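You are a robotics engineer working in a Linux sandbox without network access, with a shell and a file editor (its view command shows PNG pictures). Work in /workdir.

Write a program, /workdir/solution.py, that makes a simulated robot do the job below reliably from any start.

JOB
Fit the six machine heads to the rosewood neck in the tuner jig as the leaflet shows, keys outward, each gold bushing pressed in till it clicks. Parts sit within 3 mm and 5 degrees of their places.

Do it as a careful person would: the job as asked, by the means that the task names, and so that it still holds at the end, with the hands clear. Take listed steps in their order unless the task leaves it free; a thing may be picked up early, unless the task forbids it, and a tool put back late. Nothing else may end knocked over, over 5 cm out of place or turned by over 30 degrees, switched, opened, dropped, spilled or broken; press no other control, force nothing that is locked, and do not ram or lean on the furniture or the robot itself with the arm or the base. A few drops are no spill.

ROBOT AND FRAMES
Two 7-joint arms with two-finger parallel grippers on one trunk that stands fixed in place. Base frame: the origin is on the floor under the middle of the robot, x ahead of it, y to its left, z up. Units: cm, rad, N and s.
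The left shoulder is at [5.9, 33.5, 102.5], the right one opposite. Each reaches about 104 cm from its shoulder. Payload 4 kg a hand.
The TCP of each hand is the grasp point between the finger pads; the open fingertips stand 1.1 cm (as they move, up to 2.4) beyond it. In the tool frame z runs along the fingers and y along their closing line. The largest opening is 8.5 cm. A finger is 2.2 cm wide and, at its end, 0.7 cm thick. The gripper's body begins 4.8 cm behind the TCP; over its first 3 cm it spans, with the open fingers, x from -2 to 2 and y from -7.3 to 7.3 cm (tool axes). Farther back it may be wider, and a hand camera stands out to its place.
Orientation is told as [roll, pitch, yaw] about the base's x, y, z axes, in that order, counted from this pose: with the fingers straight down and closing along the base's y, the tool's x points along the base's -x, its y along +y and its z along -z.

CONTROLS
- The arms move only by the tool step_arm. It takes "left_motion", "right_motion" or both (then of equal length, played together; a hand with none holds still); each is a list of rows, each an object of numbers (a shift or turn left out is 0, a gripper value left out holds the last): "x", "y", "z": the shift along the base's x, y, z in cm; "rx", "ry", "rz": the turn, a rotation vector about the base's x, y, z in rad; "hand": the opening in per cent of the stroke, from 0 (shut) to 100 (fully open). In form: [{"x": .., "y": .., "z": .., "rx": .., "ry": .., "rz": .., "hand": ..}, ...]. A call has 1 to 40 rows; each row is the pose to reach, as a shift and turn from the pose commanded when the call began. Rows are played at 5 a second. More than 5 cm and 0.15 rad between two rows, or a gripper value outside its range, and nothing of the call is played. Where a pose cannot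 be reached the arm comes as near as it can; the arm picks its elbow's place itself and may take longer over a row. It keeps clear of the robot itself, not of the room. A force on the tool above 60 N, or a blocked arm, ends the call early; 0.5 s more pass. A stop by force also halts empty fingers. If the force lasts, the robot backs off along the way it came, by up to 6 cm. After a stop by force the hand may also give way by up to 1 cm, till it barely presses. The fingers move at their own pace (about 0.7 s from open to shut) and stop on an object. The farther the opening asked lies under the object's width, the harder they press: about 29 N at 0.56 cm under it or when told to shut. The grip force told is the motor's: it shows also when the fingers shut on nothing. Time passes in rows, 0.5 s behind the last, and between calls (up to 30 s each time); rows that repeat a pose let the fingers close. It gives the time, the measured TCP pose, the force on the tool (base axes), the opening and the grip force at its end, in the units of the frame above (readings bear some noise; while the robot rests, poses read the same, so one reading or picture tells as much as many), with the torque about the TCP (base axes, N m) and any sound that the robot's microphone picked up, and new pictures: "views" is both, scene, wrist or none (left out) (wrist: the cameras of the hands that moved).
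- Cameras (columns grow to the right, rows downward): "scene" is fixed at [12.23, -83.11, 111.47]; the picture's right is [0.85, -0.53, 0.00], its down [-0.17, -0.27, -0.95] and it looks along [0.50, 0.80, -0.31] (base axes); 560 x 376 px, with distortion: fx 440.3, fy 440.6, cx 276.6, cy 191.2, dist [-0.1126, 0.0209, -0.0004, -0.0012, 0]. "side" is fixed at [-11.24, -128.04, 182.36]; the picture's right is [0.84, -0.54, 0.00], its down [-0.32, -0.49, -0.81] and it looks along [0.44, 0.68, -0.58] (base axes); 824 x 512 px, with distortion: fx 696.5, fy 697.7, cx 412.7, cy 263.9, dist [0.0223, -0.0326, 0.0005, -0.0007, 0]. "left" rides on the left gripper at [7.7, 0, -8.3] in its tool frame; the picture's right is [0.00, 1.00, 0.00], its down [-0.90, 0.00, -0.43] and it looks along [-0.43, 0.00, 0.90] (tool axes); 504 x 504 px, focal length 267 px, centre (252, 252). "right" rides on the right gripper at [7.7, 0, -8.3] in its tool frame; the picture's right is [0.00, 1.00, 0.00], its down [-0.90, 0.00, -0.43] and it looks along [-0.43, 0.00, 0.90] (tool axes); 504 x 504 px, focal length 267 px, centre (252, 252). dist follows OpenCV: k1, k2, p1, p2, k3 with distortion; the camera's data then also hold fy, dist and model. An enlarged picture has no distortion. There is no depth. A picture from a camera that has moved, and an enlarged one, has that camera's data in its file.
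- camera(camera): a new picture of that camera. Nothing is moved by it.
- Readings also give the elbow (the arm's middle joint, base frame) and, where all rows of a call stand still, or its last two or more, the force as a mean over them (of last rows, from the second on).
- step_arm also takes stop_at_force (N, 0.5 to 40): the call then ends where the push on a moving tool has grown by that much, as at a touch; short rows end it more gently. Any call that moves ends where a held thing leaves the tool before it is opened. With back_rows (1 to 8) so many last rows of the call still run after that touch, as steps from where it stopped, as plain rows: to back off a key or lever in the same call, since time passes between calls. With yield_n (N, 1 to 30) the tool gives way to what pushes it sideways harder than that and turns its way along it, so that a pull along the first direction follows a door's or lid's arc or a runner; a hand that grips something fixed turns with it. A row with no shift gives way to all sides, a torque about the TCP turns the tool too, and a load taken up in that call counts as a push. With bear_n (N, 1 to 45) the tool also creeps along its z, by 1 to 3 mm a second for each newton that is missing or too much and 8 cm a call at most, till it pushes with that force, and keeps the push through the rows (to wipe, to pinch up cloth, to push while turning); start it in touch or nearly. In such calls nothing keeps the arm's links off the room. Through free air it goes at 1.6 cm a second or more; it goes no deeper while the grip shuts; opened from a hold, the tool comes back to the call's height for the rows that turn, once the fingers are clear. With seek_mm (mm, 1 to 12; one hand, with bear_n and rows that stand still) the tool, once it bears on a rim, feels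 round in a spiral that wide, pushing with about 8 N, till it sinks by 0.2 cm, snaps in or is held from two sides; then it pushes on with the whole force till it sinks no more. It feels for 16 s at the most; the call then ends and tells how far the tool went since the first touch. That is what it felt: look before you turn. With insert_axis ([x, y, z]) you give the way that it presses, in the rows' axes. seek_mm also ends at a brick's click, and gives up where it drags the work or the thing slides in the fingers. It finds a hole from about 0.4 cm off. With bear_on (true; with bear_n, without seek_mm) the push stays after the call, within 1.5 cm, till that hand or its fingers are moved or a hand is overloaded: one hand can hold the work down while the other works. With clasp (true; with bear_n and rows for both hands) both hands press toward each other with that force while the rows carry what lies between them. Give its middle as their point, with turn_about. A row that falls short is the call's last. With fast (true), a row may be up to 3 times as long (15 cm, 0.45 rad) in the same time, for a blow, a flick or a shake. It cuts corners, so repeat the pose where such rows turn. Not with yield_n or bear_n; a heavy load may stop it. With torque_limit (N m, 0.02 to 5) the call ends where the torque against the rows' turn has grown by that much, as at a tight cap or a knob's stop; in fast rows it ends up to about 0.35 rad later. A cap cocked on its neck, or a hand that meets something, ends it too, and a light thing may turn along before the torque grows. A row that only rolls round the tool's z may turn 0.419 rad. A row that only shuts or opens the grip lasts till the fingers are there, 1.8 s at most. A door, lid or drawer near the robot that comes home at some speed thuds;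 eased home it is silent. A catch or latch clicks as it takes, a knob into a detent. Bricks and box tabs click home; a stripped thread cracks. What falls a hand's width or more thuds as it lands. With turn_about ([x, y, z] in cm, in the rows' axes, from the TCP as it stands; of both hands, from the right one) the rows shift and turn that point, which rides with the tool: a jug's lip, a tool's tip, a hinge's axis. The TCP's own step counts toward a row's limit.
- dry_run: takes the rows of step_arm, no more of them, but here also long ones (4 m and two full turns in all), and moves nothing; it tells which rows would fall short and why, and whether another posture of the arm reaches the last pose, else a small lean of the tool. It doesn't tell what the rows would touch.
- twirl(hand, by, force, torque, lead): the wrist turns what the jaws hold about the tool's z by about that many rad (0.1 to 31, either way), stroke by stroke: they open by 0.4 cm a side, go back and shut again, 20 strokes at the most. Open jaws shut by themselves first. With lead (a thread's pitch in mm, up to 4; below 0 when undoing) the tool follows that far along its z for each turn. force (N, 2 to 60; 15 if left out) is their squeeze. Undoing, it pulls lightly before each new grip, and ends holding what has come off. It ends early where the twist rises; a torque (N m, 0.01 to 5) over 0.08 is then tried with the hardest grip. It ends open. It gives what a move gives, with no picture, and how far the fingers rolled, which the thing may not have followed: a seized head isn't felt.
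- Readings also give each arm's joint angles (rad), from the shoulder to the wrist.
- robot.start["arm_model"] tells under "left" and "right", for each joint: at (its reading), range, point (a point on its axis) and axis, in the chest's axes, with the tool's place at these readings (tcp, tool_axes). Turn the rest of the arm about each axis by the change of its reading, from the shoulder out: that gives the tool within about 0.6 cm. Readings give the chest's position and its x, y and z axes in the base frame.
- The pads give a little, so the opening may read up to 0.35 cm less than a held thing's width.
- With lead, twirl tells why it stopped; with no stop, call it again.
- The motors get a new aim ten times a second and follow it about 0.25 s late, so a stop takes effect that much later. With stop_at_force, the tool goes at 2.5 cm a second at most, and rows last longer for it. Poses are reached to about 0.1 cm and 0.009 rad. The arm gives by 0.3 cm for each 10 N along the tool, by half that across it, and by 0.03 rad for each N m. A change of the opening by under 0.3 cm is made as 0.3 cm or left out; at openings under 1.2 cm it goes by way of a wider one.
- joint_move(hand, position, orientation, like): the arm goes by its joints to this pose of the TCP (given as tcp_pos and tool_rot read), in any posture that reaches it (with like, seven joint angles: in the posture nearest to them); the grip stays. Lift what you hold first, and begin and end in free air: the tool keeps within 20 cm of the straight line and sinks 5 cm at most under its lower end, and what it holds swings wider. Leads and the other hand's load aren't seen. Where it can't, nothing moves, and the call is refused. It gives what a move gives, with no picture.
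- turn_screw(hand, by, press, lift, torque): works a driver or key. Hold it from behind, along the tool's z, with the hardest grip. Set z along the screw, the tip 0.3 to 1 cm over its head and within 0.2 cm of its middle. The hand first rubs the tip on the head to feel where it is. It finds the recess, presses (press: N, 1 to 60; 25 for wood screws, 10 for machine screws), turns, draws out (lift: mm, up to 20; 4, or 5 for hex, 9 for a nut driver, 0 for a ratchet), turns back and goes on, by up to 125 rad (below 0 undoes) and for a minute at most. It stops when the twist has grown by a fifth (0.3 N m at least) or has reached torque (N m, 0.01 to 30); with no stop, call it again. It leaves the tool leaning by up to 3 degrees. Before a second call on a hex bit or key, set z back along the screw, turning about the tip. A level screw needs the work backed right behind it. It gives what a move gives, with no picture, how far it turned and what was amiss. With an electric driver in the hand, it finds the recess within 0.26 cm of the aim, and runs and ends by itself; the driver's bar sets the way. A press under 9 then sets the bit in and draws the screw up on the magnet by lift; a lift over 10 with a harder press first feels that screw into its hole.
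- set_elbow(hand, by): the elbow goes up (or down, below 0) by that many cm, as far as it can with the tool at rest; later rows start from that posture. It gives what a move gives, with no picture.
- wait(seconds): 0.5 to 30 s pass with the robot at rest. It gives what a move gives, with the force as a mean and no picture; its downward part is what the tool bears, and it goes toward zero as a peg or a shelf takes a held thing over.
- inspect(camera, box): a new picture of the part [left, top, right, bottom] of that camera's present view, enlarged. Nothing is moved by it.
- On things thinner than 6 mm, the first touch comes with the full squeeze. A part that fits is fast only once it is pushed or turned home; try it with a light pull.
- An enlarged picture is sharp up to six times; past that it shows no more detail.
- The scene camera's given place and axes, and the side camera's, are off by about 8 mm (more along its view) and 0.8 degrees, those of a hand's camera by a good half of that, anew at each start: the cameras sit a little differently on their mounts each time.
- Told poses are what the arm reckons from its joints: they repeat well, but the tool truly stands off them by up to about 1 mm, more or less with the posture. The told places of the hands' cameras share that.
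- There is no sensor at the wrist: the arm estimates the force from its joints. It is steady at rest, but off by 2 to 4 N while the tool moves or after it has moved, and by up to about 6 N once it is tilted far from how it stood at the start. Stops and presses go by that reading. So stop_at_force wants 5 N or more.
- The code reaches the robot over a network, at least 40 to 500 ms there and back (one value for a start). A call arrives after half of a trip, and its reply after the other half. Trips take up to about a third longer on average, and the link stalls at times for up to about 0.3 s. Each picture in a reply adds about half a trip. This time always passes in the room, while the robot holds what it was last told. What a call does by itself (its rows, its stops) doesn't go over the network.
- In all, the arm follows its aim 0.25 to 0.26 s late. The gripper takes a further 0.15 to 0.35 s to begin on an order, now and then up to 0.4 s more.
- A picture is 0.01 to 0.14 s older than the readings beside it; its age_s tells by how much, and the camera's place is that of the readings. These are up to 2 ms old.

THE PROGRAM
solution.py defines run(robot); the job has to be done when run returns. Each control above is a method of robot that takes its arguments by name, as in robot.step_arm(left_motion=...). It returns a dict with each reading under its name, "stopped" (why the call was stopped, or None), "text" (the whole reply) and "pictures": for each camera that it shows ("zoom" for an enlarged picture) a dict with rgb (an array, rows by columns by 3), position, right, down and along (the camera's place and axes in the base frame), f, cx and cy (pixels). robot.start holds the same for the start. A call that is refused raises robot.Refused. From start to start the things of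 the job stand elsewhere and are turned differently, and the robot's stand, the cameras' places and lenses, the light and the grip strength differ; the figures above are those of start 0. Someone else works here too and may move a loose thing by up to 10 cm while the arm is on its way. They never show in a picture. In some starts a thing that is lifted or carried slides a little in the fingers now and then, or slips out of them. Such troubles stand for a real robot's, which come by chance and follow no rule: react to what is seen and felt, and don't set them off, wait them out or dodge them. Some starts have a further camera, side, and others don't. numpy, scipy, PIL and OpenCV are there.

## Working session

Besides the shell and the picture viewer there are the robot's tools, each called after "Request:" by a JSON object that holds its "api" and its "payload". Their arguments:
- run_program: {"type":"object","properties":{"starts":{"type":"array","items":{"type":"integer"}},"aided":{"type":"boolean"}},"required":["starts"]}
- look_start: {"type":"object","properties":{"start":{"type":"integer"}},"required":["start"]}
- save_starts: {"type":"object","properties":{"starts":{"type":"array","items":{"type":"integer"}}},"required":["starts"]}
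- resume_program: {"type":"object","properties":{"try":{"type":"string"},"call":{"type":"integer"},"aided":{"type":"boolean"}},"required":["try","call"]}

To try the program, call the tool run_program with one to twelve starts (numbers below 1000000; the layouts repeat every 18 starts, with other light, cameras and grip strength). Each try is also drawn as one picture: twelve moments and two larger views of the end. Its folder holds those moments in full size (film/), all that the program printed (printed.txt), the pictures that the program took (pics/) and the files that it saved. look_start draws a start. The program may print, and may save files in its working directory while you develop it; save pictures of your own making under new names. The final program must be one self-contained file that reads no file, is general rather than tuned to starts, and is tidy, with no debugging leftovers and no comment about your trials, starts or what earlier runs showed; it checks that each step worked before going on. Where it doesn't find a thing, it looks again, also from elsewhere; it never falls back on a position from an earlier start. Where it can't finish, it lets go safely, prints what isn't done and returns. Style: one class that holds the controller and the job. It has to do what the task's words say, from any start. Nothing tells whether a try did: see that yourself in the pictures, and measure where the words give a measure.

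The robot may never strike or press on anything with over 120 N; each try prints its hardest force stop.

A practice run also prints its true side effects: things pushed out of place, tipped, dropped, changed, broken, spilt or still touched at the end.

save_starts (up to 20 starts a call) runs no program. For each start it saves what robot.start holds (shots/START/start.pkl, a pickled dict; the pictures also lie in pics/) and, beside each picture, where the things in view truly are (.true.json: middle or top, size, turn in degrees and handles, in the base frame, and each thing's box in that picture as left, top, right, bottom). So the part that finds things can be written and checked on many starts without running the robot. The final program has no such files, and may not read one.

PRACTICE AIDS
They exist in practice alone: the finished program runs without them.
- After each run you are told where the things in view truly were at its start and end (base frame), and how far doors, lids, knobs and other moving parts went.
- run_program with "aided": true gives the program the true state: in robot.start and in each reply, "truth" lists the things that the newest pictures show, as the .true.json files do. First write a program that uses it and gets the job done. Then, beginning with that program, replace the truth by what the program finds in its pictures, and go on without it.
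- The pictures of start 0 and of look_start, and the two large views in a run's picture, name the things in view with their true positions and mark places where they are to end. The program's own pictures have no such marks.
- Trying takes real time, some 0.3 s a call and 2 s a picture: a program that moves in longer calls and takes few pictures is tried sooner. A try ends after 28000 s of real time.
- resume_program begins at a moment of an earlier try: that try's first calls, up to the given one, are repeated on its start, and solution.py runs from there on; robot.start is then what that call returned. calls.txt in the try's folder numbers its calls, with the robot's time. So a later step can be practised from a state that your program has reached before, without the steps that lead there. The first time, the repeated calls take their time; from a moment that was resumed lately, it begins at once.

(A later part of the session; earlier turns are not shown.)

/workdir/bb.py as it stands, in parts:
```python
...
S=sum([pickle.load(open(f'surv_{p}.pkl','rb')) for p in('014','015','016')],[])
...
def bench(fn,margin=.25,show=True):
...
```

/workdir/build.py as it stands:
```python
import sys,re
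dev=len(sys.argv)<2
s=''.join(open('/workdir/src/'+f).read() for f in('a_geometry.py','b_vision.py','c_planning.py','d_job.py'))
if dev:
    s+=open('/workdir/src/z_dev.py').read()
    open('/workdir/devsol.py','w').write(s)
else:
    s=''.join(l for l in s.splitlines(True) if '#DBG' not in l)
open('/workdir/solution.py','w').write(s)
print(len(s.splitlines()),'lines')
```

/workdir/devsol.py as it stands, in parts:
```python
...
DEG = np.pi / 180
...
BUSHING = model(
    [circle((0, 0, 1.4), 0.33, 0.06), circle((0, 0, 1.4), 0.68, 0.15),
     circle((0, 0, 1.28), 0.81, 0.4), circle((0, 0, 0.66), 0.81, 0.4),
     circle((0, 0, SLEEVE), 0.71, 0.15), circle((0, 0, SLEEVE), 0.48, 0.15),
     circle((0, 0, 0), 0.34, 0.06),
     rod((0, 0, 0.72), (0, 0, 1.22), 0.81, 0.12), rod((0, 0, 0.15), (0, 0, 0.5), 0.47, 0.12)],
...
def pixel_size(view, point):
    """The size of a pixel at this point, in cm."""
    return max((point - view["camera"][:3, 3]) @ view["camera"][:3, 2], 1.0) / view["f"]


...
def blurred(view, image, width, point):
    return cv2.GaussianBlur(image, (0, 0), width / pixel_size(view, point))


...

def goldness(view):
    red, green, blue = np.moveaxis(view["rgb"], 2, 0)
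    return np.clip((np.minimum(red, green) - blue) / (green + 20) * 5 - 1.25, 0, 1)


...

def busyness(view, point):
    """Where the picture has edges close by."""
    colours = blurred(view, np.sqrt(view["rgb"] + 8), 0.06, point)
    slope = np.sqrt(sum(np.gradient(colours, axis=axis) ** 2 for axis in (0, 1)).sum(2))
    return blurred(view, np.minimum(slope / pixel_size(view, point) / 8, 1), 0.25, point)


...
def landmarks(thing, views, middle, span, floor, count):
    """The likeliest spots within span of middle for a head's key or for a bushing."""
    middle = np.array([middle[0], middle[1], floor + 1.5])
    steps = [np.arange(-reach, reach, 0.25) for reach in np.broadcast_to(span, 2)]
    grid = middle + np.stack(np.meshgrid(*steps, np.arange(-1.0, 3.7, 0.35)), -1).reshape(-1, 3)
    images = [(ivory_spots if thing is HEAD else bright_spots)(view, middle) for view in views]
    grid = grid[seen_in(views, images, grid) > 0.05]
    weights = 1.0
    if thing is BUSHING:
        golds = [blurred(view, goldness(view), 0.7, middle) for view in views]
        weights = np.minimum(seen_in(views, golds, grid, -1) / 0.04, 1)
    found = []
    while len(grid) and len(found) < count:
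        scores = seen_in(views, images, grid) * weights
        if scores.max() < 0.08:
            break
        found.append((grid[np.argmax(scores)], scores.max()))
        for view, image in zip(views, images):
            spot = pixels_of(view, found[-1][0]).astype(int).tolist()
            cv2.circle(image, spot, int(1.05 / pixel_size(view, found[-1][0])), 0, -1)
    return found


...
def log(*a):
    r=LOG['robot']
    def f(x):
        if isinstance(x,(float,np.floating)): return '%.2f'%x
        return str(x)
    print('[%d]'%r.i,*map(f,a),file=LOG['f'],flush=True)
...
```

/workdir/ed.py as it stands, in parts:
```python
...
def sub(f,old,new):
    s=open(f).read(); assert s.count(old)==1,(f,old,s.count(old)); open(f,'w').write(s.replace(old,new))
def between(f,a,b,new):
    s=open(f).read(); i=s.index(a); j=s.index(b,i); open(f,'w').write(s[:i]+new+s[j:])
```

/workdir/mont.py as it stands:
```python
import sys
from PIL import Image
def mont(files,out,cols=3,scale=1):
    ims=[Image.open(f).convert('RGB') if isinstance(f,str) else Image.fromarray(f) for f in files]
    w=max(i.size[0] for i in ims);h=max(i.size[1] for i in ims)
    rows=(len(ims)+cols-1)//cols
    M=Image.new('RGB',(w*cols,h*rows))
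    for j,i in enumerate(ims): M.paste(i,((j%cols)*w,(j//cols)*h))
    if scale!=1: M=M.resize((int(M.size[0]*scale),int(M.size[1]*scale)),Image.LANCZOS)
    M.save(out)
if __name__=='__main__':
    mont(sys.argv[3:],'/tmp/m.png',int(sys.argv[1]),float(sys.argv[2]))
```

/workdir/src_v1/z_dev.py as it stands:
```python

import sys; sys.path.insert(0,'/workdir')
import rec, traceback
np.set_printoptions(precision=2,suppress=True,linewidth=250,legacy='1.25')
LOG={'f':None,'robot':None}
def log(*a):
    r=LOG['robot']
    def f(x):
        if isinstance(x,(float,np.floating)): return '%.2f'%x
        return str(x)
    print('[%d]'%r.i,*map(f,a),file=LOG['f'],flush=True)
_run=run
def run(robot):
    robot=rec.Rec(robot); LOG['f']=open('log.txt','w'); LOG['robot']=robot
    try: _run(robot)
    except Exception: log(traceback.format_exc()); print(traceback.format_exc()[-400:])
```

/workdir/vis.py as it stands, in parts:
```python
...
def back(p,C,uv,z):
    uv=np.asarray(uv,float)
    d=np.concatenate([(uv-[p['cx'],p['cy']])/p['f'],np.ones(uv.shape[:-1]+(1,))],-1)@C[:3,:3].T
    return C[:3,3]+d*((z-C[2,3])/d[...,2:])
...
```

```bash
cd /workdir && for f in bb.py bb2.py bd.py sm.py lg.sh pv.py t12.py ed.py rp.py show.py; do echo "=== $f"; cat $f; done; ls runs | tail -30
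```

```text
=== bb.py
import pickle,sys,numpy as np,cv2
exec(open('src/a_geometry.py').read()+open('src/b_vision.py').read())
np.set_printoptions(precision=2,suppress=True,linewidth=200)
S=sum([pickle.load(open(f'surv_{p}.pkl','rb')) for p in('014','015','016')],[])
def unpack(s):
    views=[{**v,'rgb':cv2.GaussianBlur(cv2.imdecode(v['rgb'],1).astype(np.float32),(0,0),.7),'free':cv2.imdecode(v['free'],0)} for v in s['views']]
    jig=s['jig']; covers=[]; loose=[]; laid=False
    for t in s['truth']:
        c=np.array(t['centre'])
        if t['name']=='machine head':
            covers.append((HEAD['solids'],flat(c,(t['yaw']+90)*DEG)@frame((-1.5,0,-2.05))) if t['tilt']<8 else (np.array([[0,0,0,2.2,2.2,.9,2.2]]),frame(c)))
        if t['name']=='rosewood neck': laid=c[2]>77
    heads=list(covers)
    for t in s['truth']:
        c=np.array(t['centre'])
        if t['name']=='gold bushing':
            if laid and min(np.linalg.norm(place(jig,p+2.8*UP)-c) for p in SEATS)<.5: covers.append((BUSHING['solids'],frame(c-.7*UP)))
            else: loose.append((c,t['tilt']))
    if laid: covers=covers[len(heads):]+[(POST['solids'],p) for _,p in heads]+[(HEAD['solids'][1:2],p) for _,p in heads]
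    else:
        n=[t for t in s['truth'] if t['name']=='rosewood neck'][0]; covers.append((NECK['solids'],flat(n['centre'],(n['yaw']+90)*DEG)@frame((0,19.1,-1.3))))
    return views,covers,loose,laid
def bench(fn,margin=.25,show=True):
    bad=0;tot=0;gaps=[]
    for s in S:
        views,covers,loose,laid=unpack(s); jig=s['jig']
        found=fn([hiding(v,covers,margin) for v in views],(jig[0,3]-7,jig[1,3]+13),(24,32),74.0,len(loose)+4)
        hit=[[np.linalg.norm((p-c)*(1,1,.6))<1.3 for p,_ in found] for c,_ in loose]
        false=[(p.round(0),round(float(sc),2)) for k,(p,sc) in enumerate(found) if not any(np.linalg.norm((p-c)*(1,1,.6))<2 for c,_ in loose)]
        for (c,t),h in zip(loose,hit):
            tot+=1; sc=found[h.index(True)][1] if any(h) else 0; f=false[0][1] if false else 0; gaps.append(sc-f)
            if sc<=f+.03:
                bad+=1
                if show: print(s['run'],s['i'],laid,c,t,'score %.2f'%sc,'false',false[:2])
    print('bad',bad,'of',tot,'gap quantiles',np.quantile(gaps,[.02,.05,.2,.5]))
if __name__=='__main__':
    bench(lambda *a:landmarks(BUSHING,*a))
=== bb2.py
exec(open('/workdir/bb.py').read().rsplit("if __name__",1)[0])
from mont import mont
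ims=[]
for run,i,k in (('016_start17',776,1),('016_start17',776,0),('014_start3',None,1)):
    s=[s for s in S if s['run']==run and (i is None or s['i']==i)][-1]; views,covers,loose,laid=unpack(s); v=hiding(views[k],covers,.25)
    u,w=pixels_of(v,s['jig'][:3,3]+2*UP).astype(int); sl=np.s_[max(w-110,0):max(w-110,0)+220,max(u-110,0):max(u-110,0)+220]
    r,g,b=np.moveaxis(v['rgb'],2,0); sat=(np.minimum(r,g)-b)/(g+20)
    for im in (v['rgb'],np.dstack([sat*330]*3),v['rgb']*(.4+.6*v['free'][...,None]),np.dstack([128+300*bright_spots(v,s['jig'][:3,3])]*3)):
        ims.append(cv2.resize(np.clip(im[sl],0,255).astype(np.uint8),(380,380),interpolation=cv2.INTER_CUBIC))
mont(ims,'/tmp/m.png',4,1)
=== bd.py
"""collect surveys for the bushing benchmark"""
import sys,glob,re,pickle,rec
from fv import *
out=[]
for d in sorted(sum([glob.glob(f'runs/{p}*') for p in sys.argv[1:]],[])):
    run=d[5:]; L=open(d+'/log.txt').read().splitlines(); calls=rec.load(d+'/rec.pkl'); seen=set()
    cal=np.array(re.findall(r'-?\d+\.\d*',[l for l in L if 'calibrated' in l][0]),float)
    for k,l in enumerate(L):
        if not re.match(r'\[\d+\] bushings',l): continue
        i=int(l[1:l.index(']')]); idx=[j for j in range(i-13,i+1) if calls[j][0]=='camera'][-7:]
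        truth={}
        for j in idx:
            for t in calls[j][2].get('truth',[]):
                if 'centre' in t: truth[(t['name'],*np.round(t['centre'],0))]=t
        key=(frozenset(k_ for k_ in truth if k_[0][0] in 'gm'),int(calls[idx[0]-1][2]['left_tcp_pos'][0]))
        if key in seen: continue
        seen.add(key); vs=[]
        for j in idx:
            v,op=view_of(run,j,calls); v['rgb']=cv2.imencode('.png',calls[j][2]['pictures']['left']['rgb'])[1]; v['free']=cv2.imencode('.png',v['free'])[1]; vs.append(v)
        out.append(dict(run=run,i=i,views=vs,truth=list(truth.values()),jig=flat(cal[6:9],cal[9]*DEG)))
    print(run,len(out),flush=True)
pickle.dump(out,open('surv_%s.pkl'%sys.argv[1],'wb'))
=== sm.py
"""sm.py run-prefix : short summary per run"""
import sys,glob,re,numpy as np
for d in sorted(glob.glob(f'runs/{sys.argv[1]}_start*'),key=lambda s:int(s.split('start')[1])):
    L=open(d+'/log.txt').read().splitlines(); print('==',d,len(L))
    for l in L:
        w=l.split()
        if len(w)<2 or 'stopped on its way' in l or (w[1]=='check' and float(w[-1])<.42): continue
        if w[1]=='calibrated' and float(w[-1])>.035: print(l[:140])
        if w[1]=='press' and w[3]!='True' or w[1] in('TROUBLE','Traceback','SKIP') or 'Error' in l or 'left the tool' in l or 'out of reach' in l or 'thud' in l: print(w[0],'DROP' if 'my own' in l else 'SLIP',end=' ' if 'my own' in l else '\n') if 'left the tool' in l else print(re.sub(r'\s+',' ',l)[:60],re.sub(r'\s+',' ',l)[60:][-90:])
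        if w[1] in('seat','thread') and w[2]!='0': print(l[:100])
        if w[1]=='held':
            v=[float(x) for x in re.findall(r'-?\d+\.\d*',l)]
            if v[-1]<0.6 or np.abs(v[3:6]).max()>.3 or np.abs(v[6:9]).max()>4: print(l[:120])
        if w[1] in('hover','post','examined','check','refit','on','neck','found') and w[2]!='off' and float(w[-1])<0.58: print(l[:120])
=== lg.sh
awk -F'[][]' -v a=$2 -v b=$3 '($2>=a && $2<=b)' runs/$1/log.txt | grep -v "${4:- dry }" | sed 's/  */ /g' | cut -c1-${5:-190}
=== pv.py
"""pv.py run:idx ... : the raw pictures"""
import sys,rec,cv2
from mont import mont
ims=[];C={}
for a in sys.argv[1:]:
    run,i=a.split(':')
    if run not in C: C={run:rec.load(f'runs/{run}/rec.pkl')}
    calls=C[run]; i=[k for k in range(int(i),len(calls)) if calls[k][2].get('pictures')][0]
    im=cv2.resize(list(calls[i][2]['pictures'].values())[0]['rgb'],(400,400),interpolation=cv2.INTER_AREA); cv2.putText(im,run[4:]+':%d'%i,(5,20),0,.6,(255,255,0),2); ims.append(im)
mont(ims,'/tmp/m.png',min(4,len(ims)),1)
=== t12.py
exec(open('/workdir/devsol.py').read())
import pickle,time,glob
class R: i=0
LOG['robot']=R; LOG['f']=sys.stdout
def state(run,call):
    f=max((f for f in glob.glob(f'runs/{run}/state_*.pkl') if int(f.split('_')[-1][:-4])<=call),key=lambda f:int(f.split('_')[-1][:-4]))
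    st=pickle.load(open(f,'rb')); st['loose']=[({HEAD['name']:HEAD,BUSHING['name']:BUSHING}[n],p) for n,p in st['loose']]
    J=TunerFitter.__new__(TunerFitter); J.__dict__.update(st); J.in_reach=lambda *a:True; return J
def desc(t): return '%s %4d/%3d/%3d'%(t[:3,3],attitude(LEFT,t)[2]/DEG,lean_of(t)/DEG,np.arcsin(t[2,1])/DEG)
if __name__=='__main__':
  J=state('016_start8',1000)
  for k in range(4):
    if k==3:
        J=state('016_start17',1230); J.loose=[]; thing=BUSHING; pose=flat((68.26,-6.09,76.25),-114*DEG)@frame(turn=(0,88.4*DEG,0))
    else: thing,pose=J.loose.pop(0)
    H=height_map(J.scene(),J.table); t0=time.time(); o=pinch_options(thing,pose,H,widened(H,.7))
    print(pose[:3,3],tilt_of(pose)/DEG,len(o),time.time()-t0)
    for c,t,w in o[:3]: print('  ',round(c,2),desc(t),round(w,2),'tip in part',place(inverse(pose)@t,tip_reach(w)*UP),'closing',(inverse(pose)@t)[:3,1])
    J.loose.append((thing,pose))
=== ed.py
A,B,C,D,Z=['/workdir/src/'+f for f in('a_geometry.py','b_vision.py','c_planning.py','d_job.py','z_dev.py')]
def sub(f,old,new):
    s=open(f).read(); assert s.count(old)==1,(f,old,s.count(old)); open(f,'w').write(s.replace(old,new))
def between(f,a,b,new):
    s=open(f).read(); i=s.index(a); j=s.index(b,i); open(f,'w').write(s[:i]+new+s[j:])
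=== rp.py
"""rp.py run : replay with the current build, print the log"""
import sys,io,rec
G={}; exec(open('devsol.py').read(),G)
R=rec.Replay(f'runs/{sys.argv[1]}/rec.pkl'); G['LOG'].update(f=sys.stdout,robot=R)
if len(sys.argv)>2: exec(sys.argv[2],G)
try: G['_run'](R)
except rec.End as e: print('end',e)
=== show.py
"""show.py run idx [idx...] : replay and draw the best fits made after those calls"""
import sys,io,numpy as np,cv2,rec,os
from mont import mont
run=sys.argv[1]; want=[int(a) for a in sys.argv[2:]]
G={}; src=open(f'runs/{run}/source.py').read(); exec(src,G)
R=rec.Replay(f'runs/{run}/rec.pkl'); G['LOG'].update(f=io.StringIO(),robot=R); G['print']=lambda *a,**k:None
fit0=G['fit']; got={}
def fit(thing,pose,views,*a,**k):
    r=fit0(thing,pose,views,*a,**k)
    if R.i in want:
        d=got.setdefault(R.i,{'views':views,'fits':{}}); key=(id(thing),tuple((r[0][:2,3]/3).round())) if thing is not G['BUSHING'] else id(thing)
        if key not in d['fits'] or d['fits'][key][2]<r[1]: d['fits'][key]=(thing,r[0],r[1],views)
    if R.i>max(want): raise rec.End
    return r
G['fit']=fit
try: G['run'].__globals__['_run'](R)
except rec.End: pass
except RuntimeError as e: print(e)
ims=[]
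for i in want:
    if i not in got:
        ims.append(cv2.resize(list(R.calls[i][2]['pictures'].values())[0]['rgb'],(756,756))); continue
    for k,v in enumerate(got[i]['views'][:3]):
        im=cv2.resize(np.clip(v['rgb'],0,255).astype(np.uint8),None,fx=1.5,fy=1.5,interpolation=cv2.INTER_CUBIC)
        for thing,pose,su,views in got[i]['fits'].values():
            if su<0.3: continue
            vv=views[min(k,len(views)-1)]
            pts,n,sh=G['outline_in'](vv,thing,pose); px=G['pixels_of'](vv,pts[sh]); fr=G['is_free'](vv,px)
            for (u,w),f in zip(px*1.5,fr): cv2.circle(im,(int(u),int(w)),1,(255,0,0) if f else (0,255,0),-1)
        cv2.putText(im,str(i),(5,25),0,.8,(255,255,0),2); ims.append(im)
cols=min(len(ims),3); mont(ims,'/tmp/m.png',cols,1 if cols<3 else .68)
007_start4
008_start4
009_start4
010_start4
011_start1
011_start15
011_start16
011_start3
011_start6
011_start7
011_start8
011_start9
012_start4
013_start4
014_start1
014_start10
014_start3
014_start6
014_start7
014_start9
015_start0
015_start11
015_start12
015_start2
015_start5
015_start8
016_start13
016_start14
016_start17
016_start8
```

```bash
cd /workdir && rm -rf src_v4 && cp -r src src_v4 && python3 build.py final && python3 -m py_compile solution.py && grep -n "log(\|truth\|checkpoint\|restore" solution.py; echo ok
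```

```text
1622 lines
457:    values = np.log(view["rgb"][..., 0] + view["rgb"][..., 1] + 20)
534:    white = np.log(view["rgb"].min(2) + 20)
544:    bright = np.log(view["rgb"][..., 0] + 40) + 0.4 * goldness(view)
ok
```

Request:
{"api": "run_program", "payload": {"starts": [100,101]}}

```text
start 100: the program ran to its end; ended at 597 s after 381 calls; force stops 0; side effects: none; picture: runs/017_start100/film.png
truly, at the start (base frame, cm): tuner jig middle [73.0, -6.5, 76.0], turned -90.0 degrees; rosewood neck middle [57.1, -6.7, 75.3], turned -86.0 degrees; machine head middle [57.5, 41.6, 76.9], turned -86.0 degrees; machine head middle [57.5, 35.6, 76.9], turned -86.0 degrees; machine head middle [57.5, 29.5, 76.9], turned -90.0 degrees; machine head middle [72.9, 35.5, 76.9], turned -83.0 degrees; machine head middle [71.3, 28.8, 76.9], turned -169.0 degrees; machine head middle [66.0, 29.4, 76.9], turned -92.0 degrees; gold bushing middle [63.9, 36.5, 75.6], turned 21.0 degrees; gold bushing middle [71.0, 39.3, 75.6], turned 64.0 degrees; gold bushing middle [61.2, 23.3, 74.7], turned 77.0 degrees; gold bushing middle [79.9, 33.2, 75.6], turned 8.0 degrees; gold bushing middle [83.0, 37.0, 75.6], turned 164.0 degrees; gold bushing middle [74.5, 43.2, 75.6], turned -136.0 degrees; tuner board middle [68.5, 35.5, 74.9], turned -90.0 degrees; grey t-shirt middle [66.5, 60.6, 78.1], its own corners (two of the hem, then the upper outer ends) [[52.9, 65.0, 74.2], [66.5, 62.4, 74.1], [57.9, 52.9, 74.3], [59.5, 68.4, 74.1]], the middle of its top edge [80.5, 59.7, 74.9], 13% lying open
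truly, at the end (base frame, cm): tuner jig middle [73.0, -6.5, 76.0], turned -90.0 degrees; rosewood neck middle [72.9, -7.4, 78.0], turned -90.0 degrees; machine head middle [77.0, 15.8, 77.4], turned -90.0 degrees; machine head middle [77.0, 11.8, 77.4], turned -90.0 degrees; machine head middle [69.0, 7.8, 77.4], turned 89.0 degrees; machine head middle [77.0, 7.8, 77.4], turned -90.0 degrees; machine head middle [69.1, 15.8, 77.4], turned 90.0 degrees; machine head middle [69.1, 11.8, 77.4], turned 89.0 degrees; gold bushing middle [75.5, 15.8, 78.2], turned 7.0 degrees; gold bushing middle [75.5, 11.8, 78.2], turned 49.0 degrees; gold bushing middle [70.5, 15.8, 78.2], turned 90.0 degrees; gold bushing middle [75.5, 7.8, 78.2], turned -34.0 degrees; gold bushing middle [70.5, 7.8, 78.2], turned 141.0 degrees; gold bushing middle [70.5, 11.8, 78.2], turned -80.0 degrees; tuner board middle [68.5, 35.5, 74.9], turned -90.0 degrees; grey t-shirt middle [66.5, 60.6, 78.1], its own corners (two of the hem, then the upper outer ends) [[52.9, 65.0, 74.2], [66.5, 62.4, 74.1], [57.9, 52.9, 74.3], [59.5, 68.4, 74.1]], the middle of its top edge [80.5, 59.7, 74.9], 13% lying open
Done: six machine heads are fitted and six bushings pressed in.

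start 101: the program ran to its end; ended at 708 s after 381 calls; force stops 0; side effects: none; picture: runs/017_start101/film.png
truly, at the start (base frame, cm): tuner jig middle [73.0, -11.5, 76.0], turned -90.0 degrees; rosewood neck middle [56.0, -15.7, 75.3], turned -89.0 degrees; machine head middle [57.5, 36.6, 76.9], turned -86.0 degrees; machine head middle [57.5, 30.6, 76.9], turned -86.0 degrees; machine head middle [57.5, 24.5, 76.9], turned -90.0 degrees; machine head middle [66.0, 36.4, 76.9], turned -93.0 degrees; machine head middle [69.7, 27.9, 76.9], turned 106.0 degrees; machine head middle [67.7, 21.0, 76.9], turned -115.0 degrees; gold bushing middle [62.6, 31.8, 75.6], turned -59.0 degrees; gold bushing middle [75.1, 28.3, 75.6], turned -30.0 degrees; gold bushing middle [58.0, 18.8, 74.7], turned 77.0 degrees; gold bushing middle [81.0, 36.5, 75.6], turned 180.0 degrees; gold bushing middle [76.8, 39.2, 75.6], turned -72.0 degrees; gold bushing middle [81.0, 24.5, 75.6], turned 180.0 degrees; grey t-shirt middle [66.5, 55.6, 78.1], its own corners (two of the hem, then the upper outer ends) [[52.9, 60.0, 74.2], [66.5, 57.4, 74.1], [57.9, 47.9, 74.3], [59.5, 63.4, 74.1]], the middle of its top edge [80.5, 54.7, 74.9], 13% lying open; tuner board middle [68.5, 30.5, 74.9], turned -90.0 degrees
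truly, at the end (base frame, cm): tuner jig middle [73.0, -11.5, 76.0], turned -90.0 degrees; rosewood neck middle [72.9, -12.5, 78.0], turned -90.0 degrees; machine head middle [69.0, 2.7, 77.4], turned 90.0 degrees; machine head middle [76.9, 10.7, 77.4], turned -90.0 degrees; machine head middle [76.9, 2.7, 77.4], turned -90.0 degrees; machine head middle [69.0, 6.7, 77.4], turned 90.0 degrees; machine head middle [69.0, 10.7, 77.4], turned 90.0 degrees; machine head middle [76.9, 6.7, 77.4], turned -90.0 degrees; gold bushing middle [70.4, 2.7, 78.2], turned -94.0 degrees; gold bushing middle [75.4, 10.7, 78.2], turned -90.0 degrees; gold bushing middle [70.4, 10.7, 78.2], turned 142.0 degrees; gold bushing middle [75.4, 2.7, 78.2], turned 151.0 degrees; gold bushing middle [70.4, 6.7, 78.2], turned -144.0 degrees; gold bushing middle [75.4, 6.7, 78.2], turned -175.0 degrees; tuner board middle [68.4, 30.5, 74.9], turned -90.0 degrees; grey t-shirt middle [66.5, 55.6, 78.1], its own corners (two of the hem, then the upper outer ends) [[52.9, 60.0, 74.2], [66.5, 57.4, 74.1], [57.9, 47.9, 74.3], [59.5, 63.4, 74.1]], the middle of its top edge [80.5, 54.7, 74.9], 13% lying open
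Done: six machine heads are fitted and six bushings pressed in.
```

```bash
cd /workdir && cp solution.py fallback_017.py && python3 bb2.py && time python3 bb.py
```

```text
014_start10 35 False [61.2 23.3 74.7] 0 score 0.26 false [(array([50., 53., 74.]), 0.23), (array([50., 52., 74.]), 0.21)]
014_start7 35 False [61.  18.8 74.7] 0 score 0.26 false [(array([50., 31., 74.]), 0.26), (array([50., 48., 74.]), 0.25)]
015_start12 37 False [60.1 13.8 74.7] 0 score 0.25 false [(array([49., 42., 74.]), 0.28), (array([49., 41., 75.]), 0.25)]
015_start2 37 False [58.9 14.4 74.7] 0 score 0.38 false [(array([50., 28., 75.]), 0.37), (array([49., 30., 74.]), 0.35)]
016_start14 130 False [82.3 12.8 75.6] 0 score 0.36 false [(array([49., 21., 74.]), 0.33), (array([49., 22., 74.]), 0.33)]
016_start14 398 False [82.3 12.8 75.6] 0 score 0.36 false [(array([49., 21., 74.]), 0.33), (array([49., 23., 74.]), 0.32)]
016_start17 559 True [74.2 -3.5 78.8] 0 score 0.00 false [(array([76., -4., 75.]), 0.2), (array([70., -1., 78.]), 0.2)]
016_start17 652 True [74.  -3.6 78.8] 0 score 0.00 false [(array([70., -1., 78.]), 0.22), (array([76., -2., 78.]), 0.19)]
016_start17 741 True [73.9 -3.5 78.8] 0 score 0.00 false [(array([70., -1., 78.]), 0.23), (array([77., -3., 76.]), 0.2)]
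016_start17 776 True [68.  -6.7 76.1] 88 score 0.18 false [(array([77., -4., 76.]), 0.22), (array([70., -1., 78.]), 0.2)]
016_start17 776 True [73.9 -3.5 78.8] 0 score 0.00 false [(array([77., -4., 76.]), 0.22), (array([70., -1., 78.]), 0.2)]
016_start17 823 True [68.  -6.7 76.1] 88 score 0.24 false [(array([70., -1., 78.]), 0.22), (array([ 71., -11.,  74.]), 0.18)]
016_start17 823 True [73.9 -3.5 78.8] 0 score 0.00 false [(array([70., -1., 78.]), 0.22), (array([ 71., -11.,  74.]), 0.18)]
016_start17 852 True [68.  -6.7 76.1] 88 score 0.00 false [(array([70., -1., 78.]), 0.22), (array([77., -3., 76.]), 0.2)]
016_start17 852 True [73.9 -3.5 78.8] 0 score 0.00 false [(array([70., -1., 78.]), 0.22), (array([77., -3., 76.]), 0.2)]
016_start17 899 True [68.  -6.7 76.1] 88 score 0.17 false [(array([77., -4., 76.]), 0.21), (array([70., -1., 78.]), 0.2)]
016_start17 899 True [73.9 -3.5 78.8] 0 score 0.00 false [(array([77., -4., 76.]), 0.21), (array([70., -1., 78.]), 0.2)]
016_start8 74 False [74.9 16.1 75.6] 0 score 0.00 false [(array([50., 27., 74.]), 0.27), (array([50., 26., 74.]), 0.26)]
016_start8 109 False [74.9 16.1 75.6] 0 score 0.00 false [(array([49., 34., 74.]), 0.27), (array([50., 33., 75.]), 0.26)]
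016_start8 165 False [74.9 16.1 75.6] 3 score 0.00 false [(array([50., 43., 75.]), 0.27), (array([50., 34., 74.]), 0.26)]
016_start8 202 False [74.9 16.1 75.6] 3 score 0.00 false [(array([50., 34., 74.]), 0.25), (array([50., 32., 74.]), 0.25)]
016_start8 240 False [74.9 16.1 75.6] 3 score 0.00 false [(array([49., 34., 74.]), 0.26), (array([50., 33., 75.]), 0.26)]
016_start8 274 False [74.9 16.1 75.6] 3 score 0.00 false [(array([50., 44., 74.]), 0.27), (array([50., 34., 74.]), 0.26)]
016_start8 310 False [74.9 16.  75.6] 4 score 0.00 false [(array([50., 27., 74.]), 0.24), (array([50., 26., 74.]), 0.24)]
016_start8 345 False [74.9 16.  75.6] 4 score 0.00 false [(array([49., 34., 74.]), 0.26), (array([50., 38., 74.]), 0.26)]
016_start8 387 False [74.9 16.1 75.6] 0 score 0.00 false [(array([50., 44., 74.]), 0.27), (array([50., 34., 74.]), 0.26)]
016_start8 449 False [74.9 16.1 75.6] 0 score 0.00 false [(array([50., 34., 74.]), 0.25), (array([50., 33., 74.]), 0.24)]
016_start8 503 False [74.9 16.1 75.6] 0 score 0.00 false [(array([49., 34., 74.]), 0.27), (array([50., 33., 75.]), 0.26)]
016_start8 544 False [74.9 16.1 75.6] 0 score 0.00 false [(array([50., 43., 75.]), 0.27), (array([50., 28., 74.]), 0.26)]
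016_start8 585 False [74.9 16.1 75.6] 0 score 0.00 false [(array([50., 34., 74.]), 0.26), (array([50., 33., 74.]), 0.25)]
016_start8 709 False [74.9 16.1 75.6] 0 score 0.00 false [(array([50., 26., 74.]), 0.24), (array([50., 27., 74.]), 0.24)]
bad 31 of 438 gap quantiles [-0.26 -0.07  0.13  0.2 ]
real	0m35.808s
user	0m54.508s
sys	0m2.966s
```

View /tmp/m.png

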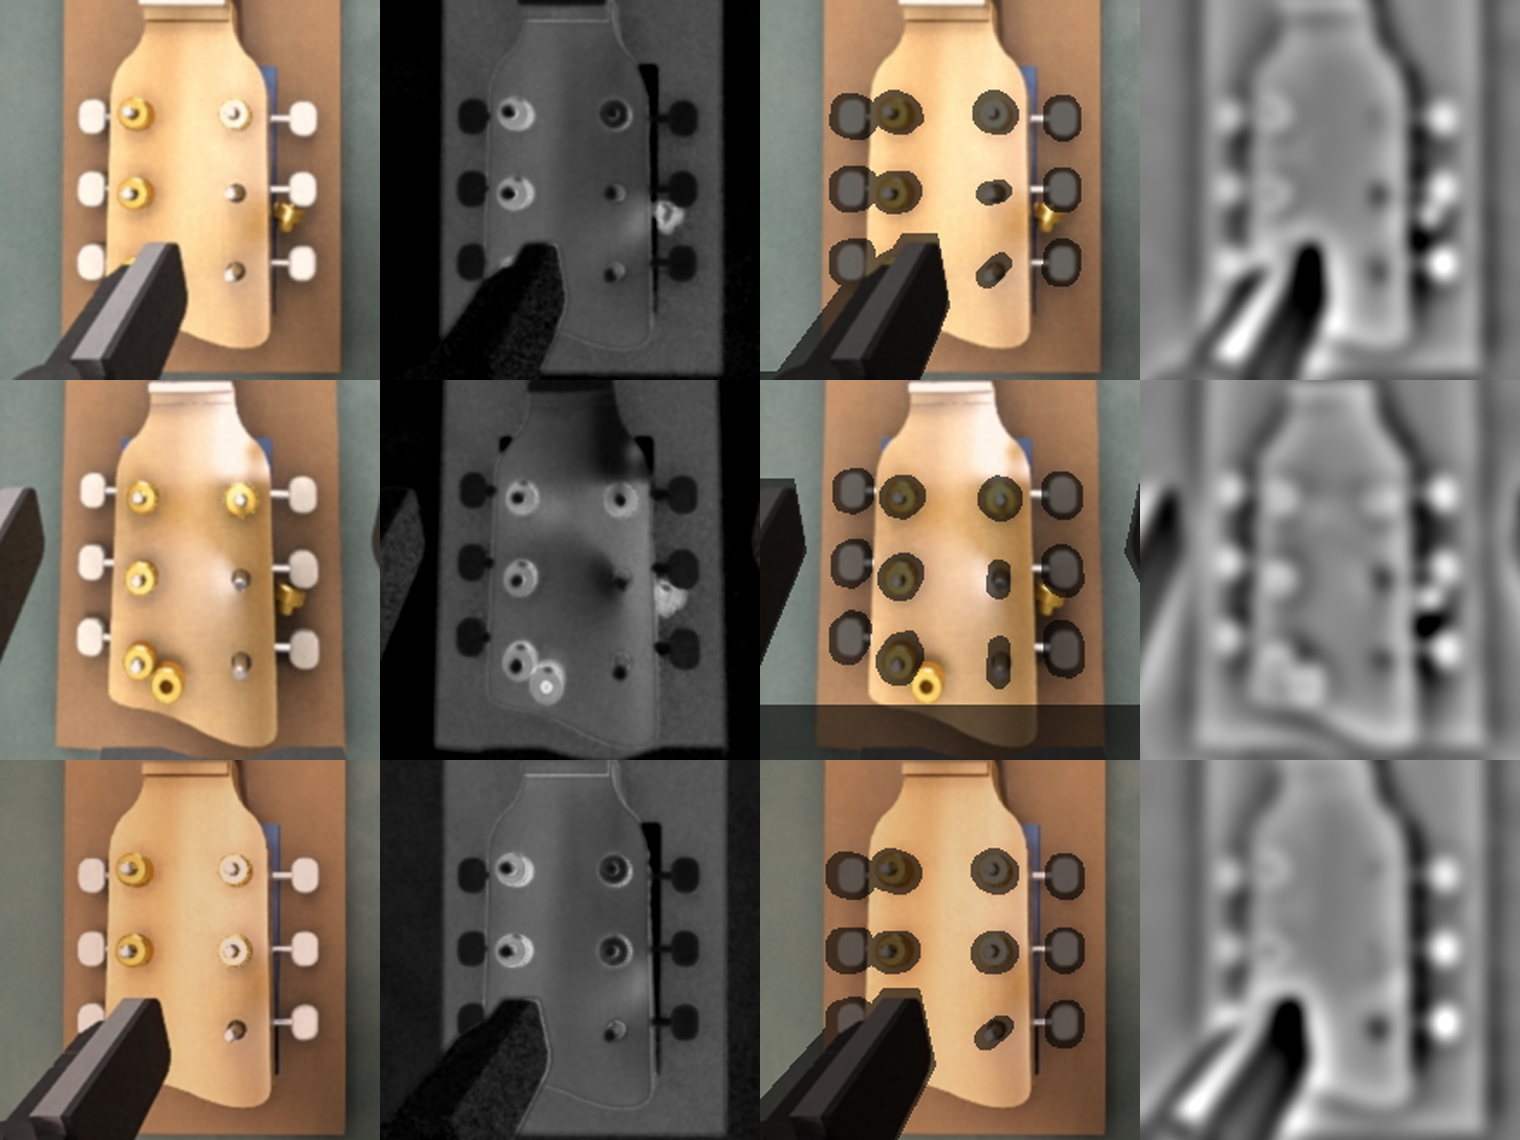

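```bash
cd /workdir && cat > bb3.py <<'EOF'
exec(open('/workdir/bb.py').read().rsplit("if __name__",1)[0])
S[:]=[s for s in S if not (s['run']=='016_start8' and s['i']>100)]
def knobs(view,image,point,w=0.3,length=4.0):
    size=pixel_size(view,point); image=cv2.GaussianBlur(image,(0,0),w/size)
    k=max(int(0.2/size),1)
    small=cv2.resize(image,None,fx=1/k,fy=1/k,interpolation=cv2.INTER_AREA)
    half=int(length/2/size/k); back=[]
    for a in np.arange(0,180,15)*DEG:
        line=np.zeros((2*half+1,)*2,np.uint8); d=np.round(half*np.array([np.cos(a),np.sin(a)])).astype(int)
        cv2.line(line,(half-d).tolist(),(half+d).tolist(),1)
        back.append(cv2.morphologyEx(small,cv2.MORPH_OPEN,line))
    return cv2.resize(small-np.max(back,0),image.shape[::-1])
def sat(view):
    r,g,b=np.moveaxis(view['rgb'],2,0); return np.maximum((np.minimum(r,g)-b)/(g+20),0.1)
old=bright_spots
def mk(a,b,c,w=.3):
    def f(view,point):
        return a*knobs(view,np.log(view['rgb'][...,0]+40),point,w)+b*knobs(view,sat(view),point,w)+c*old(view,point)
    return f
if __name__=='__main__':
  for args in ((.5,1,0),(.3,1,.3),(.4,1.3,.15,.4)):
    print(args); bright_spots=mk(*args); bench(lambda *a:landmarks(BUSHING,*a))
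EOF
time python3 bb3.py
```

```text
(0.5, 1, 0)
015_start2 166 False [58.9 14.4 74.7] 0 score 0.31 false [(array([76., -2., 76.]), 0.29), (array([71., -2., 76.]), 0.23)]
015_start2 166 False [82.8 29.4 75.6] 0 score 0.28 false [(array([76., -2., 76.]), 0.29), (array([71., -2., 76.]), 0.23)]
016_start14 185 False [82.3 12.8 75.6] 0 score 0.00 false [(array([71.,  1., 76.]), 0.18), (array([70., -7., 76.]), 0.15)]
016_start17 559 True [74.2 -3.5 78.8] 0 score 0.00 false []
016_start17 899 True [73.9 -3.5 78.8] 0 score 0.00 false []
016_start8 74 False [74.9 16.1 75.6] 0 score 0.00 false [(array([71., -2., 76.]), 0.16), (array([75.,  2., 76.]), 0.16)]
bad 6 of 360 gap quantiles [0.05 0.09 0.2  0.29]
(0.3, 1, 0.3)
016_start17 559 True [74.2 -3.5 78.8] 0 score 0.00 false [(array([75., -4., 76.]), 0.1)]
016_start17 852 True [68.  -6.7 76.1] 88 score 0.00 false []
016_start17 899 True [73.9 -3.5 78.8] 0 score 0.00 false []
016_start8 74 False [74.9 16.1 75.6] 0 score 0.00 false [(array([71., -2., 76.]), 0.18), (array([75.,  2., 76.]), 0.18)]
bad 4 of 360 gap quantiles [0.08 0.13 0.25 0.34]
(0.4, 1.3, 0.15, 0.4)
016_start14 185 False [82.3 12.8 75.6] 0 score 0.00 false [(array([71.,  1., 76.]), 0.18), (array([70., -7., 76.]), 0.16)]
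016_start17 899 True [73.9 -3.5 78.8] 0 score 0.00 false []
016_start8 74 False [74.9 16.1 75.6] 0 score 0.00 false [(array([71., -2., 76.]), 0.17), (array([75.,  2., 76.]), 0.16)]
bad 3 of 360 gap quantiles [0.08 0.13 0.24 0.32]
real	1m35.643s
user	2m22.885s
sys	0m6.619s
```

```bash
cd /workdir && cat > bb4.py <<'EOF'
exec(open('/workdir/bb3.py').read().rsplit("if __name__",1)[0])
def mk2(a,b,c,w=.3,length=4.0):
    def f(view,point):
        return knobs(view,a*np.log(view['rgb'][...,0]+40)+b*sat(view),point,w,length)+(c*old(view,point) if c else 0)
    return f
for args in ((.4,1,0),(.6,1,0,.35),(.4,1,.2,.35),(.5,1,0,.4,5.0)):
    print(args); bright_spots=mk2(*args); bench(lambda *a:landmarks(BUSHING,*a))
EOF
time python3 bb4.py
```

```text
(0.4, 1, 0)
015_start2 166 False [62.5 26.3 75.6] 0 score 0.28 false [(array([76., -2., 76.]), 0.26), (array([71., -2., 76.]), 0.22)]
015_start2 166 False [58.9 14.4 74.7] 0 score 0.29 false [(array([76., -2., 76.]), 0.26), (array([71., -2., 76.]), 0.22)]
016_start17 559 True [74.2 -3.5 78.8] 0 score 0.00 false []
016_start17 899 True [73.9 -3.5 78.8] 0 score 0.00 false []
016_start8 74 False [74.9 16.1 75.6] 0 score 0.00 false [(array([71., -2., 76.]), 0.15), (array([75.,  2., 76.]), 0.14)]
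bad 5 of 360 gap quantiles [0.05 0.08 0.18 0.26]
(0.6, 1, 0, 0.35)
015_start2 166 False [82.8 29.4 75.6] 0 score 0.30 false [(array([76., -2., 76.]), 0.29), (array([71., -2., 76.]), 0.24)]
016_start17 559 True [74.2 -3.5 78.8] 0 score 0.00 false [(array([60.,  6., 78.]), 0.1)]
016_start17 741 True [73.9 -3.5 78.8] 0 score 0.00 false []
016_start17 776 True [73.9 -3.5 78.8] 0 score 0.00 false []
016_start17 852 True [73.9 -3.5 78.8] 0 score 0.00 false []
016_start17 899 True [73.9 -3.5 78.8] 0 score 0.00 false []
016_start8 74 False [74.9 16.1 75.6] 0 score 0.00 false [(array([71., -2., 76.]), 0.16), (array([75.,  2., 76.]), 0.15)]
bad 7 of 360 gap quantiles [0.05 0.09 0.21 0.29]
(0.4, 1, 0.2, 0.35)
016_start17 559 True [74.2 -3.5 78.8] 0 score 0.00 false [(array([75., -4., 76.]), 0.11)]
016_start17 776 True [73.9 -3.5 78.8] 0 score 0.00 false []
016_start17 899 True [73.9 -3.5 78.8] 0 score 0.00 false []
016_start8 74 False [74.9 16.1 75.6] 0 score 0.00 false [(array([71., -2., 76.]), 0.17), (array([75.,  2., 76.]), 0.16)]
bad 4 of 360 gap quantiles [0.09 0.12 0.24 0.32]
(0.5, 1, 0, 0.4, 5.0)
016_start17 559 True [74.2 -3.5 78.8] 0 score 0.00 false []
016_start17 776 True [68.  -6.7 76.1] 88 score 0.00 false []
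016_start17 776 True [73.9 -3.5 78.8] 0 score 0.00 false []
016_start17 852 True [68.  -6.7 76.1] 88 score 0.00 false []
016_start17 852 True [73.9 -3.5 78.8] 0 score 0.00 false []
016_start17 899 True [73.9 -3.5 78.8] 0 score 0.00 false []
016_start8 74 False [74.9 16.1 75.6] 0 score 0.00 false [(array([71., -2., 76.]), 0.13), (array([71.,  6., 76.]), 0.12)]
bad 7 of 360 gap quantiles [0.05 0.09 0.19 0.25]
real	1m35.718s
user	2m37.395s
sys	0m8.010s
```

```bash
cd /workdir && cat > bb4.py <<'EOF'
exec(open('/workdir/bb3.py').read().rsplit("if __name__",1)[0])
def mk2(b,c,w=.3,length=4.0):
    def f(view,point):
        br=np.log(view['rgb'][...,0]+40)
        return b*knobs(view,sat(view),point,w,length)+c*(blurred(view,br,.5,point)-blurred(view,br,1.2,point))
    return f
for args in ((1.3,.6,.35),(1.3,.9,.35),(1.6,.7,.4)):
    print(args); bright_spots=mk2(*args); bench(lambda *a:landmarks(BUSHING,*a))
EOF
time python3 bb4.py
```

```text
(1.3, 0.6, 0.35)
016_start14 185 False [63.3 23.6 75.6] 0 score 0.21 false [(array([71.,  1., 76.]), 0.19), (array([70., -7., 76.]), 0.17)]
016_start14 185 False [82.3 12.8 75.6] 0 score 0.00 false [(array([71.,  1., 76.]), 0.19), (array([70., -7., 76.]), 0.17)]
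016_start17 559 True [74.2 -3.5 78.8] 0 score 0.00 false [(array([75., -4., 76.]), 0.13), (array([70., -1., 78.]), 0.08)]
016_start17 776 True [73.9 -3.5 78.8] 0 score 0.13 false [(array([77., -4., 76.]), 0.1), (array([70., -1., 78.]), 0.09)]
016_start17 899 True [73.9 -3.5 78.8] 0 score 0.00 false [(array([76., -4., 76.]), 0.1), (array([70., -1., 78.]), 0.09)]
016_start8 74 False [74.9 16.1 75.6] 0 score 0.00 false [(array([71., -2., 76.]), 0.17), (array([75.,  2., 76.]), 0.17)]
bad 6 of 360 gap quantiles [0.04 0.08 0.16 0.26]
(1.3, 0.9, 0.35)
016_start14 185 False [82.3 12.8 75.6] 0 score 0.00 false [(array([71.,  1., 76.]), 0.22), (array([70., -7., 76.]), 0.2)]
016_start17 559 True [74.2 -3.5 78.8] 0 score 0.00 false [(array([75., -4., 76.]), 0.18), (array([70., -1., 78.]), 0.13)]
016_start17 741 True [73.9 -3.5 78.8] 0 score 0.14 false [(array([70., -1., 78.]), 0.13), (array([77., -3., 77.]), 0.12)]
016_start17 776 True [68.  -6.7 76.1] 88 score 0.14 false [(array([77., -4., 76.]), 0.15), (array([70., -1., 78.]), 0.13)]
016_start17 776 True [73.9 -3.5 78.8] 0 score 0.00 false [(array([77., -4., 76.]), 0.15), (array([70., -1., 78.]), 0.13)]
016_start17 852 True [68.  -6.7 76.1] 88 score 0.13 false [(array([70., -1., 78.]), 0.12), (array([77., -4., 76.]), 0.12)]
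016_start17 852 True [73.9 -3.5 78.8] 0 score 0.12 false [(array([70., -1., 78.]), 0.12), (array([77., -4., 76.]), 0.12)]
016_start17 899 True [68.  -6.7 76.1] 88 score 0.14 false [(array([77., -4., 76.]), 0.15), (array([76., -4., 75.]), 0.13)]
016_start17 899 True [73.9 -3.5 78.8] 0 score 0.00 false [(array([77., -4., 76.]), 0.15), (array([76., -4., 75.]), 0.13)]
016_start8 74 False [74.9 16.1 75.6] 0 score 0.00 false [(array([71., -2., 76.]), 0.21), (array([75.,  2., 76.]), 0.2)]
bad 10 of 360 gap quantiles [0.   0.09 0.18 0.27]
(1.6, 0.7, 0.4)
016_start14 185 False [63.3 23.6 75.6] 0 score 0.24 false [(array([71.,  1., 76.]), 0.21), (array([70., -7., 76.]), 0.19)]
016_start14 185 False [82.3 12.8 75.6] 0 score 0.00 false [(array([71.,  1., 76.]), 0.21), (array([70., -7., 76.]), 0.19)]
016_start17 559 True [74.2 -3.5 78.8] 0 score 0.00 false [(array([75., -4., 76.]), 0.15), (array([70., -1., 78.]), 0.1)]
016_start17 776 True [73.9 -3.5 78.8] 0 score 0.14 false [(array([77., -4., 76.]), 0.12), (array([70., -1., 78.]), 0.1)]
016_start17 899 True [73.9 -3.5 78.8] 0 score 0.00 false [(array([76., -4., 76.]), 0.12), (array([70., -1., 78.]), 0.1)]
016_start8 74 False [74.9 16.1 75.6] 0 score 0.00 false [(array([71., -2., 76.]), 0.2), (array([75.,  2., 76.]), 0.19)]
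bad 6 of 360 gap quantiles [0.05 0.08 0.18 0.3 ]
real	1m22.585s
user	2m8.097s
sys	0m6.371s
```

```bash
cd /workdir && grep -h -B1 "left the tool\|slipped" runs/01[1-6]*/log.txt | grep -v "my own" | grep -B1 "left the tool" | sed 's/  */ /g' | cut -c1-170 | head -60; cat rec.py
```

```text
[43] grip left 0 0.55 None [-2.0, -0.6, 1.7]
[44] move left [75.6 0.8 84.28] [-18.27 24.09 2.19] [0. 0. 0.07] [-3.3, 1.4, 1.1] 0.00 stopped in row 4 (left hand): the held thing left the tool; the commanded pose is n
--
[457] held [-0.5 -0.15 1.42] [-0.01 0.15 0.02] [ 0.18 -0.55 -4.94] 0.87
[458] move left [57.91 20.54 80.31] [0. 0.05 1.26] [-0. -0. -0.02] [-0.4, 0.7, 3.1] 0.00 stopped in row 5 (left hand): the held thing left the tool; the commanded pose is
--
[67] grip left 0 0.59 None [0.2, 0.4, 1.9] []
[68] move left [75.37 -3.17 84.21] [-11.89 15.71 0.72] [-0.26 0.34 4.98] [0.4, 0.8, 1.4] 0.00 stopped in row 5 (left hand): the held thing left the tool; the commanded po
--
[155] grip left 0 0.59 None [-0.2, 1.3, 1.1] []
[156] move left [70.47 -6.5 84.3 ] [-0.03 -0.02 0.03] [ 0.06 -0.03 -0.02] [0.7, 1.1, 1.6] 0.00 stopped in row 14 (left hand): the held thing left the tool; the commanded 
--
[434] grip left 0 1.60 None [-1.1, 0.3, 1.4] []
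[435] move left [69.08 -3.43 84.13] [-1.4 10.64 0.85] [ 0.65 1.07 23.43] [0.6, 3.2, 0.1] 0.00 stopped in row 9 (left hand): the held thing left the tool; the commanded po
--
[107] grip left 0 0.54 None [0.6, 1.8, 0.1] []
[108] move left [75.45 -2.1 84.24] [-15.1 26.17 0.72] [0.18 0.13 3.26] [0.3, 0.7, 0.1] 0.00 stopped in row 7 (left hand): the held thing left the tool; the commanded pose
--
[142] grip left 0 0.61 None [0.4, -0.8, 1.5] []
[143] move left [74.41 1.9 84.96] [-3.49 19.27 -0.03] [ -7.62 8.34 -93.07] [0.6, 0.3, 1.0] 0.00 stopped in row 7 (left hand): the held thing left the tool; the commanded 
--
[127] grip left 0 0.60 None [-1.3, 0.8, 1.4] []
[128] move left [70.36 2.57 84.83] [ 0.04 0.02 -0.04] [0.03 0.17 0.03] [-0.9, -1.0, 0.2] 0.00 stopped in row 20 (left hand): the held thing left the tool; the commanded p
--
[318] grip left 0 0.59 None [-2.0, -2.1, -0.4] []
[319] move left [ 75.33 -11.9 84.29] [-7.03 18.23 0.63] [ 0.04 0.14 -5.02] [-2.9, 1.1, -0.8] 0.00 stopped in row 5 (left hand): the held thing left the tool; the commande
--
[838] grip left 0 1.61 None [-0.6, -3.4, 1.1] []
[839] move left [66.71 12.95 84.88] [1.2 0.59 0.09] [ -2.41 -22.99 28.03] [-0.1, -1.8, -2.2] 0.00 stopped in row 16 (left hand): the held thing left the tool; the command
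import pickle,time,cv2,numpy as np
class Rec:
    def __init__(s,robot):
        s.i=0; s._r=robot; s.start=robot.start; s.Refused=robot.Refused; s._f=open('rec.pkl','wb'); s._put('start',{},robot.start)
    def _put(s,n,kw,r):
        r=dict(r)
        if r.get('pictures'): r['pictures']={k:{**p,'rgb':cv2.imencode('.png',p['rgb'])[1]} for k,p in r['pictures'].items()}
        pickle.dump((n,kw,r),s._f); s._f.flush()
    def __getattr__(s,n):
        def call(**kw):
            s.i+=1
            try: r=getattr(s._r,n)(**kw)
            except s.Refused as e: s._put(n,kw,{'refused':str(e)}); raise
            s._put(n,kw,r); return r
        return call
def load(path):
    out=[]
    with open(path,'rb') as f:
        while True:
            try: n,kw,r=pickle.load(f)
            except EOFError: return out
            if r.get('pictures'): r['pictures']={k:{**p,'rgb':cv2.imdecode(p['rgb'],1)} for k,p in r['pictures'].items()}
            out.append((n,kw,r))
class End(BaseException): pass
class Replay:
    class Refused(Exception): pass
        s.calls=load(path); s.start=s.calls[0][2]; s.i=0
    def __getattr__(s,n):
        def call(**kw):
            s.i+=1
            if s.i>=len(s.calls) or s.calls[s.i][0]!=n: raise End(s.i)
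            if 'refused' in s.calls[s.i][2]: raise s.Refused(s.calls[s.i][2]['refused'])
            return s.calls[s.i][2]
        return call
```

```bash
cd /workdir && cat > e1.py <<'EOF'
exec(open('/workdir/ed.py').read())
between(B,'def goldness(view):','def busyness(','''def yellowness(view):
    red, green, blue = np.moveaxis(view["rgb"], 2, 0)
    return np.maximum((np.minimum(red, green) - blue) / (green + 20), 0.1)


def goldness(view):
    return np.clip(5 * yellowness(view) - 1.25, 0, 1)


def knobs(view, image, point):
    """How far the image stands out in patches too small to hold a line 4 cm long."""
    scale = pixel_size(view, point) / 0.125
    small = cv2.resize(blurred(view, image, 0.3, point), None, fx=scale, fy=scale)
    ground = -np.inf
    for angle in np.arange(0, 180, 15) * DEG:
        end = np.round(16 * np.array([np.cos(angle), np.sin(angle)])).astype(int)
        line = cv2.line(np.zeros((33, 33), np.uint8), (16 - end).tolist(), (16 + end).tolist(), 1)
        ground = np.maximum(ground, cv2.morphologyEx(small, cv2.MORPH_OPEN, line))
    return cv2.resize(small - ground, image.shape[::-1])


def gold_spots(view, point):
    """Bushings are yellower than what they lie on, or else they mirror the lamp."""
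    bright = np.log(view["rgb"][..., 0] + 40)
    both = bright + 0.4 * goldness(view)
    return (knobs(view, yellowness(view), point) + 0.3 * knobs(view, bright, point)
            + 0.45 * (blurred(view, both, 0.5, point) - blurred(view, both, 1.2, point)))


''')
sub(B,'np.arange(-1.0, 3.7, 0.35)','np.arange(-1.0, 5.2, 0.35)')
sub(B,'else bright_spots)','else gold_spots)')
EOF
python3 e1.py && sed -i "s/^S=sum/S=sum/" bb.py && cat > bb5.py <<'EOF'
exec(open('/workdir/bb.py').read().rsplit("if __name__",1)[0])
S[:]=[s for s in S if not (s['run']=='016_start8' and s['i']>100)]
bench(lambda *a:landmarks(BUSHING,*a))
EOF
time python3 bb5.py
```

```text
016_start17 559 True [74.2 -3.5 78.8] 0 score 0.00 false [(array([75., -4., 76.]), 0.1)]
016_start17 852 True [68.  -6.7 76.1] 88 score 0.00 false []
016_start17 899 True [73.9 -3.5 78.8] 0 score 0.00 false []
016_start8 74 False [74.9 16.1 75.6] 0 score 0.00 false [(array([71., -2., 76.]), 0.18), (array([75.,  2., 76.]), 0.18)]
bad 4 of 360 gap quantiles [0.07 0.13 0.24 0.33]
real	0m35.549s
user	0m53.624s
sys	0m3.186s
```

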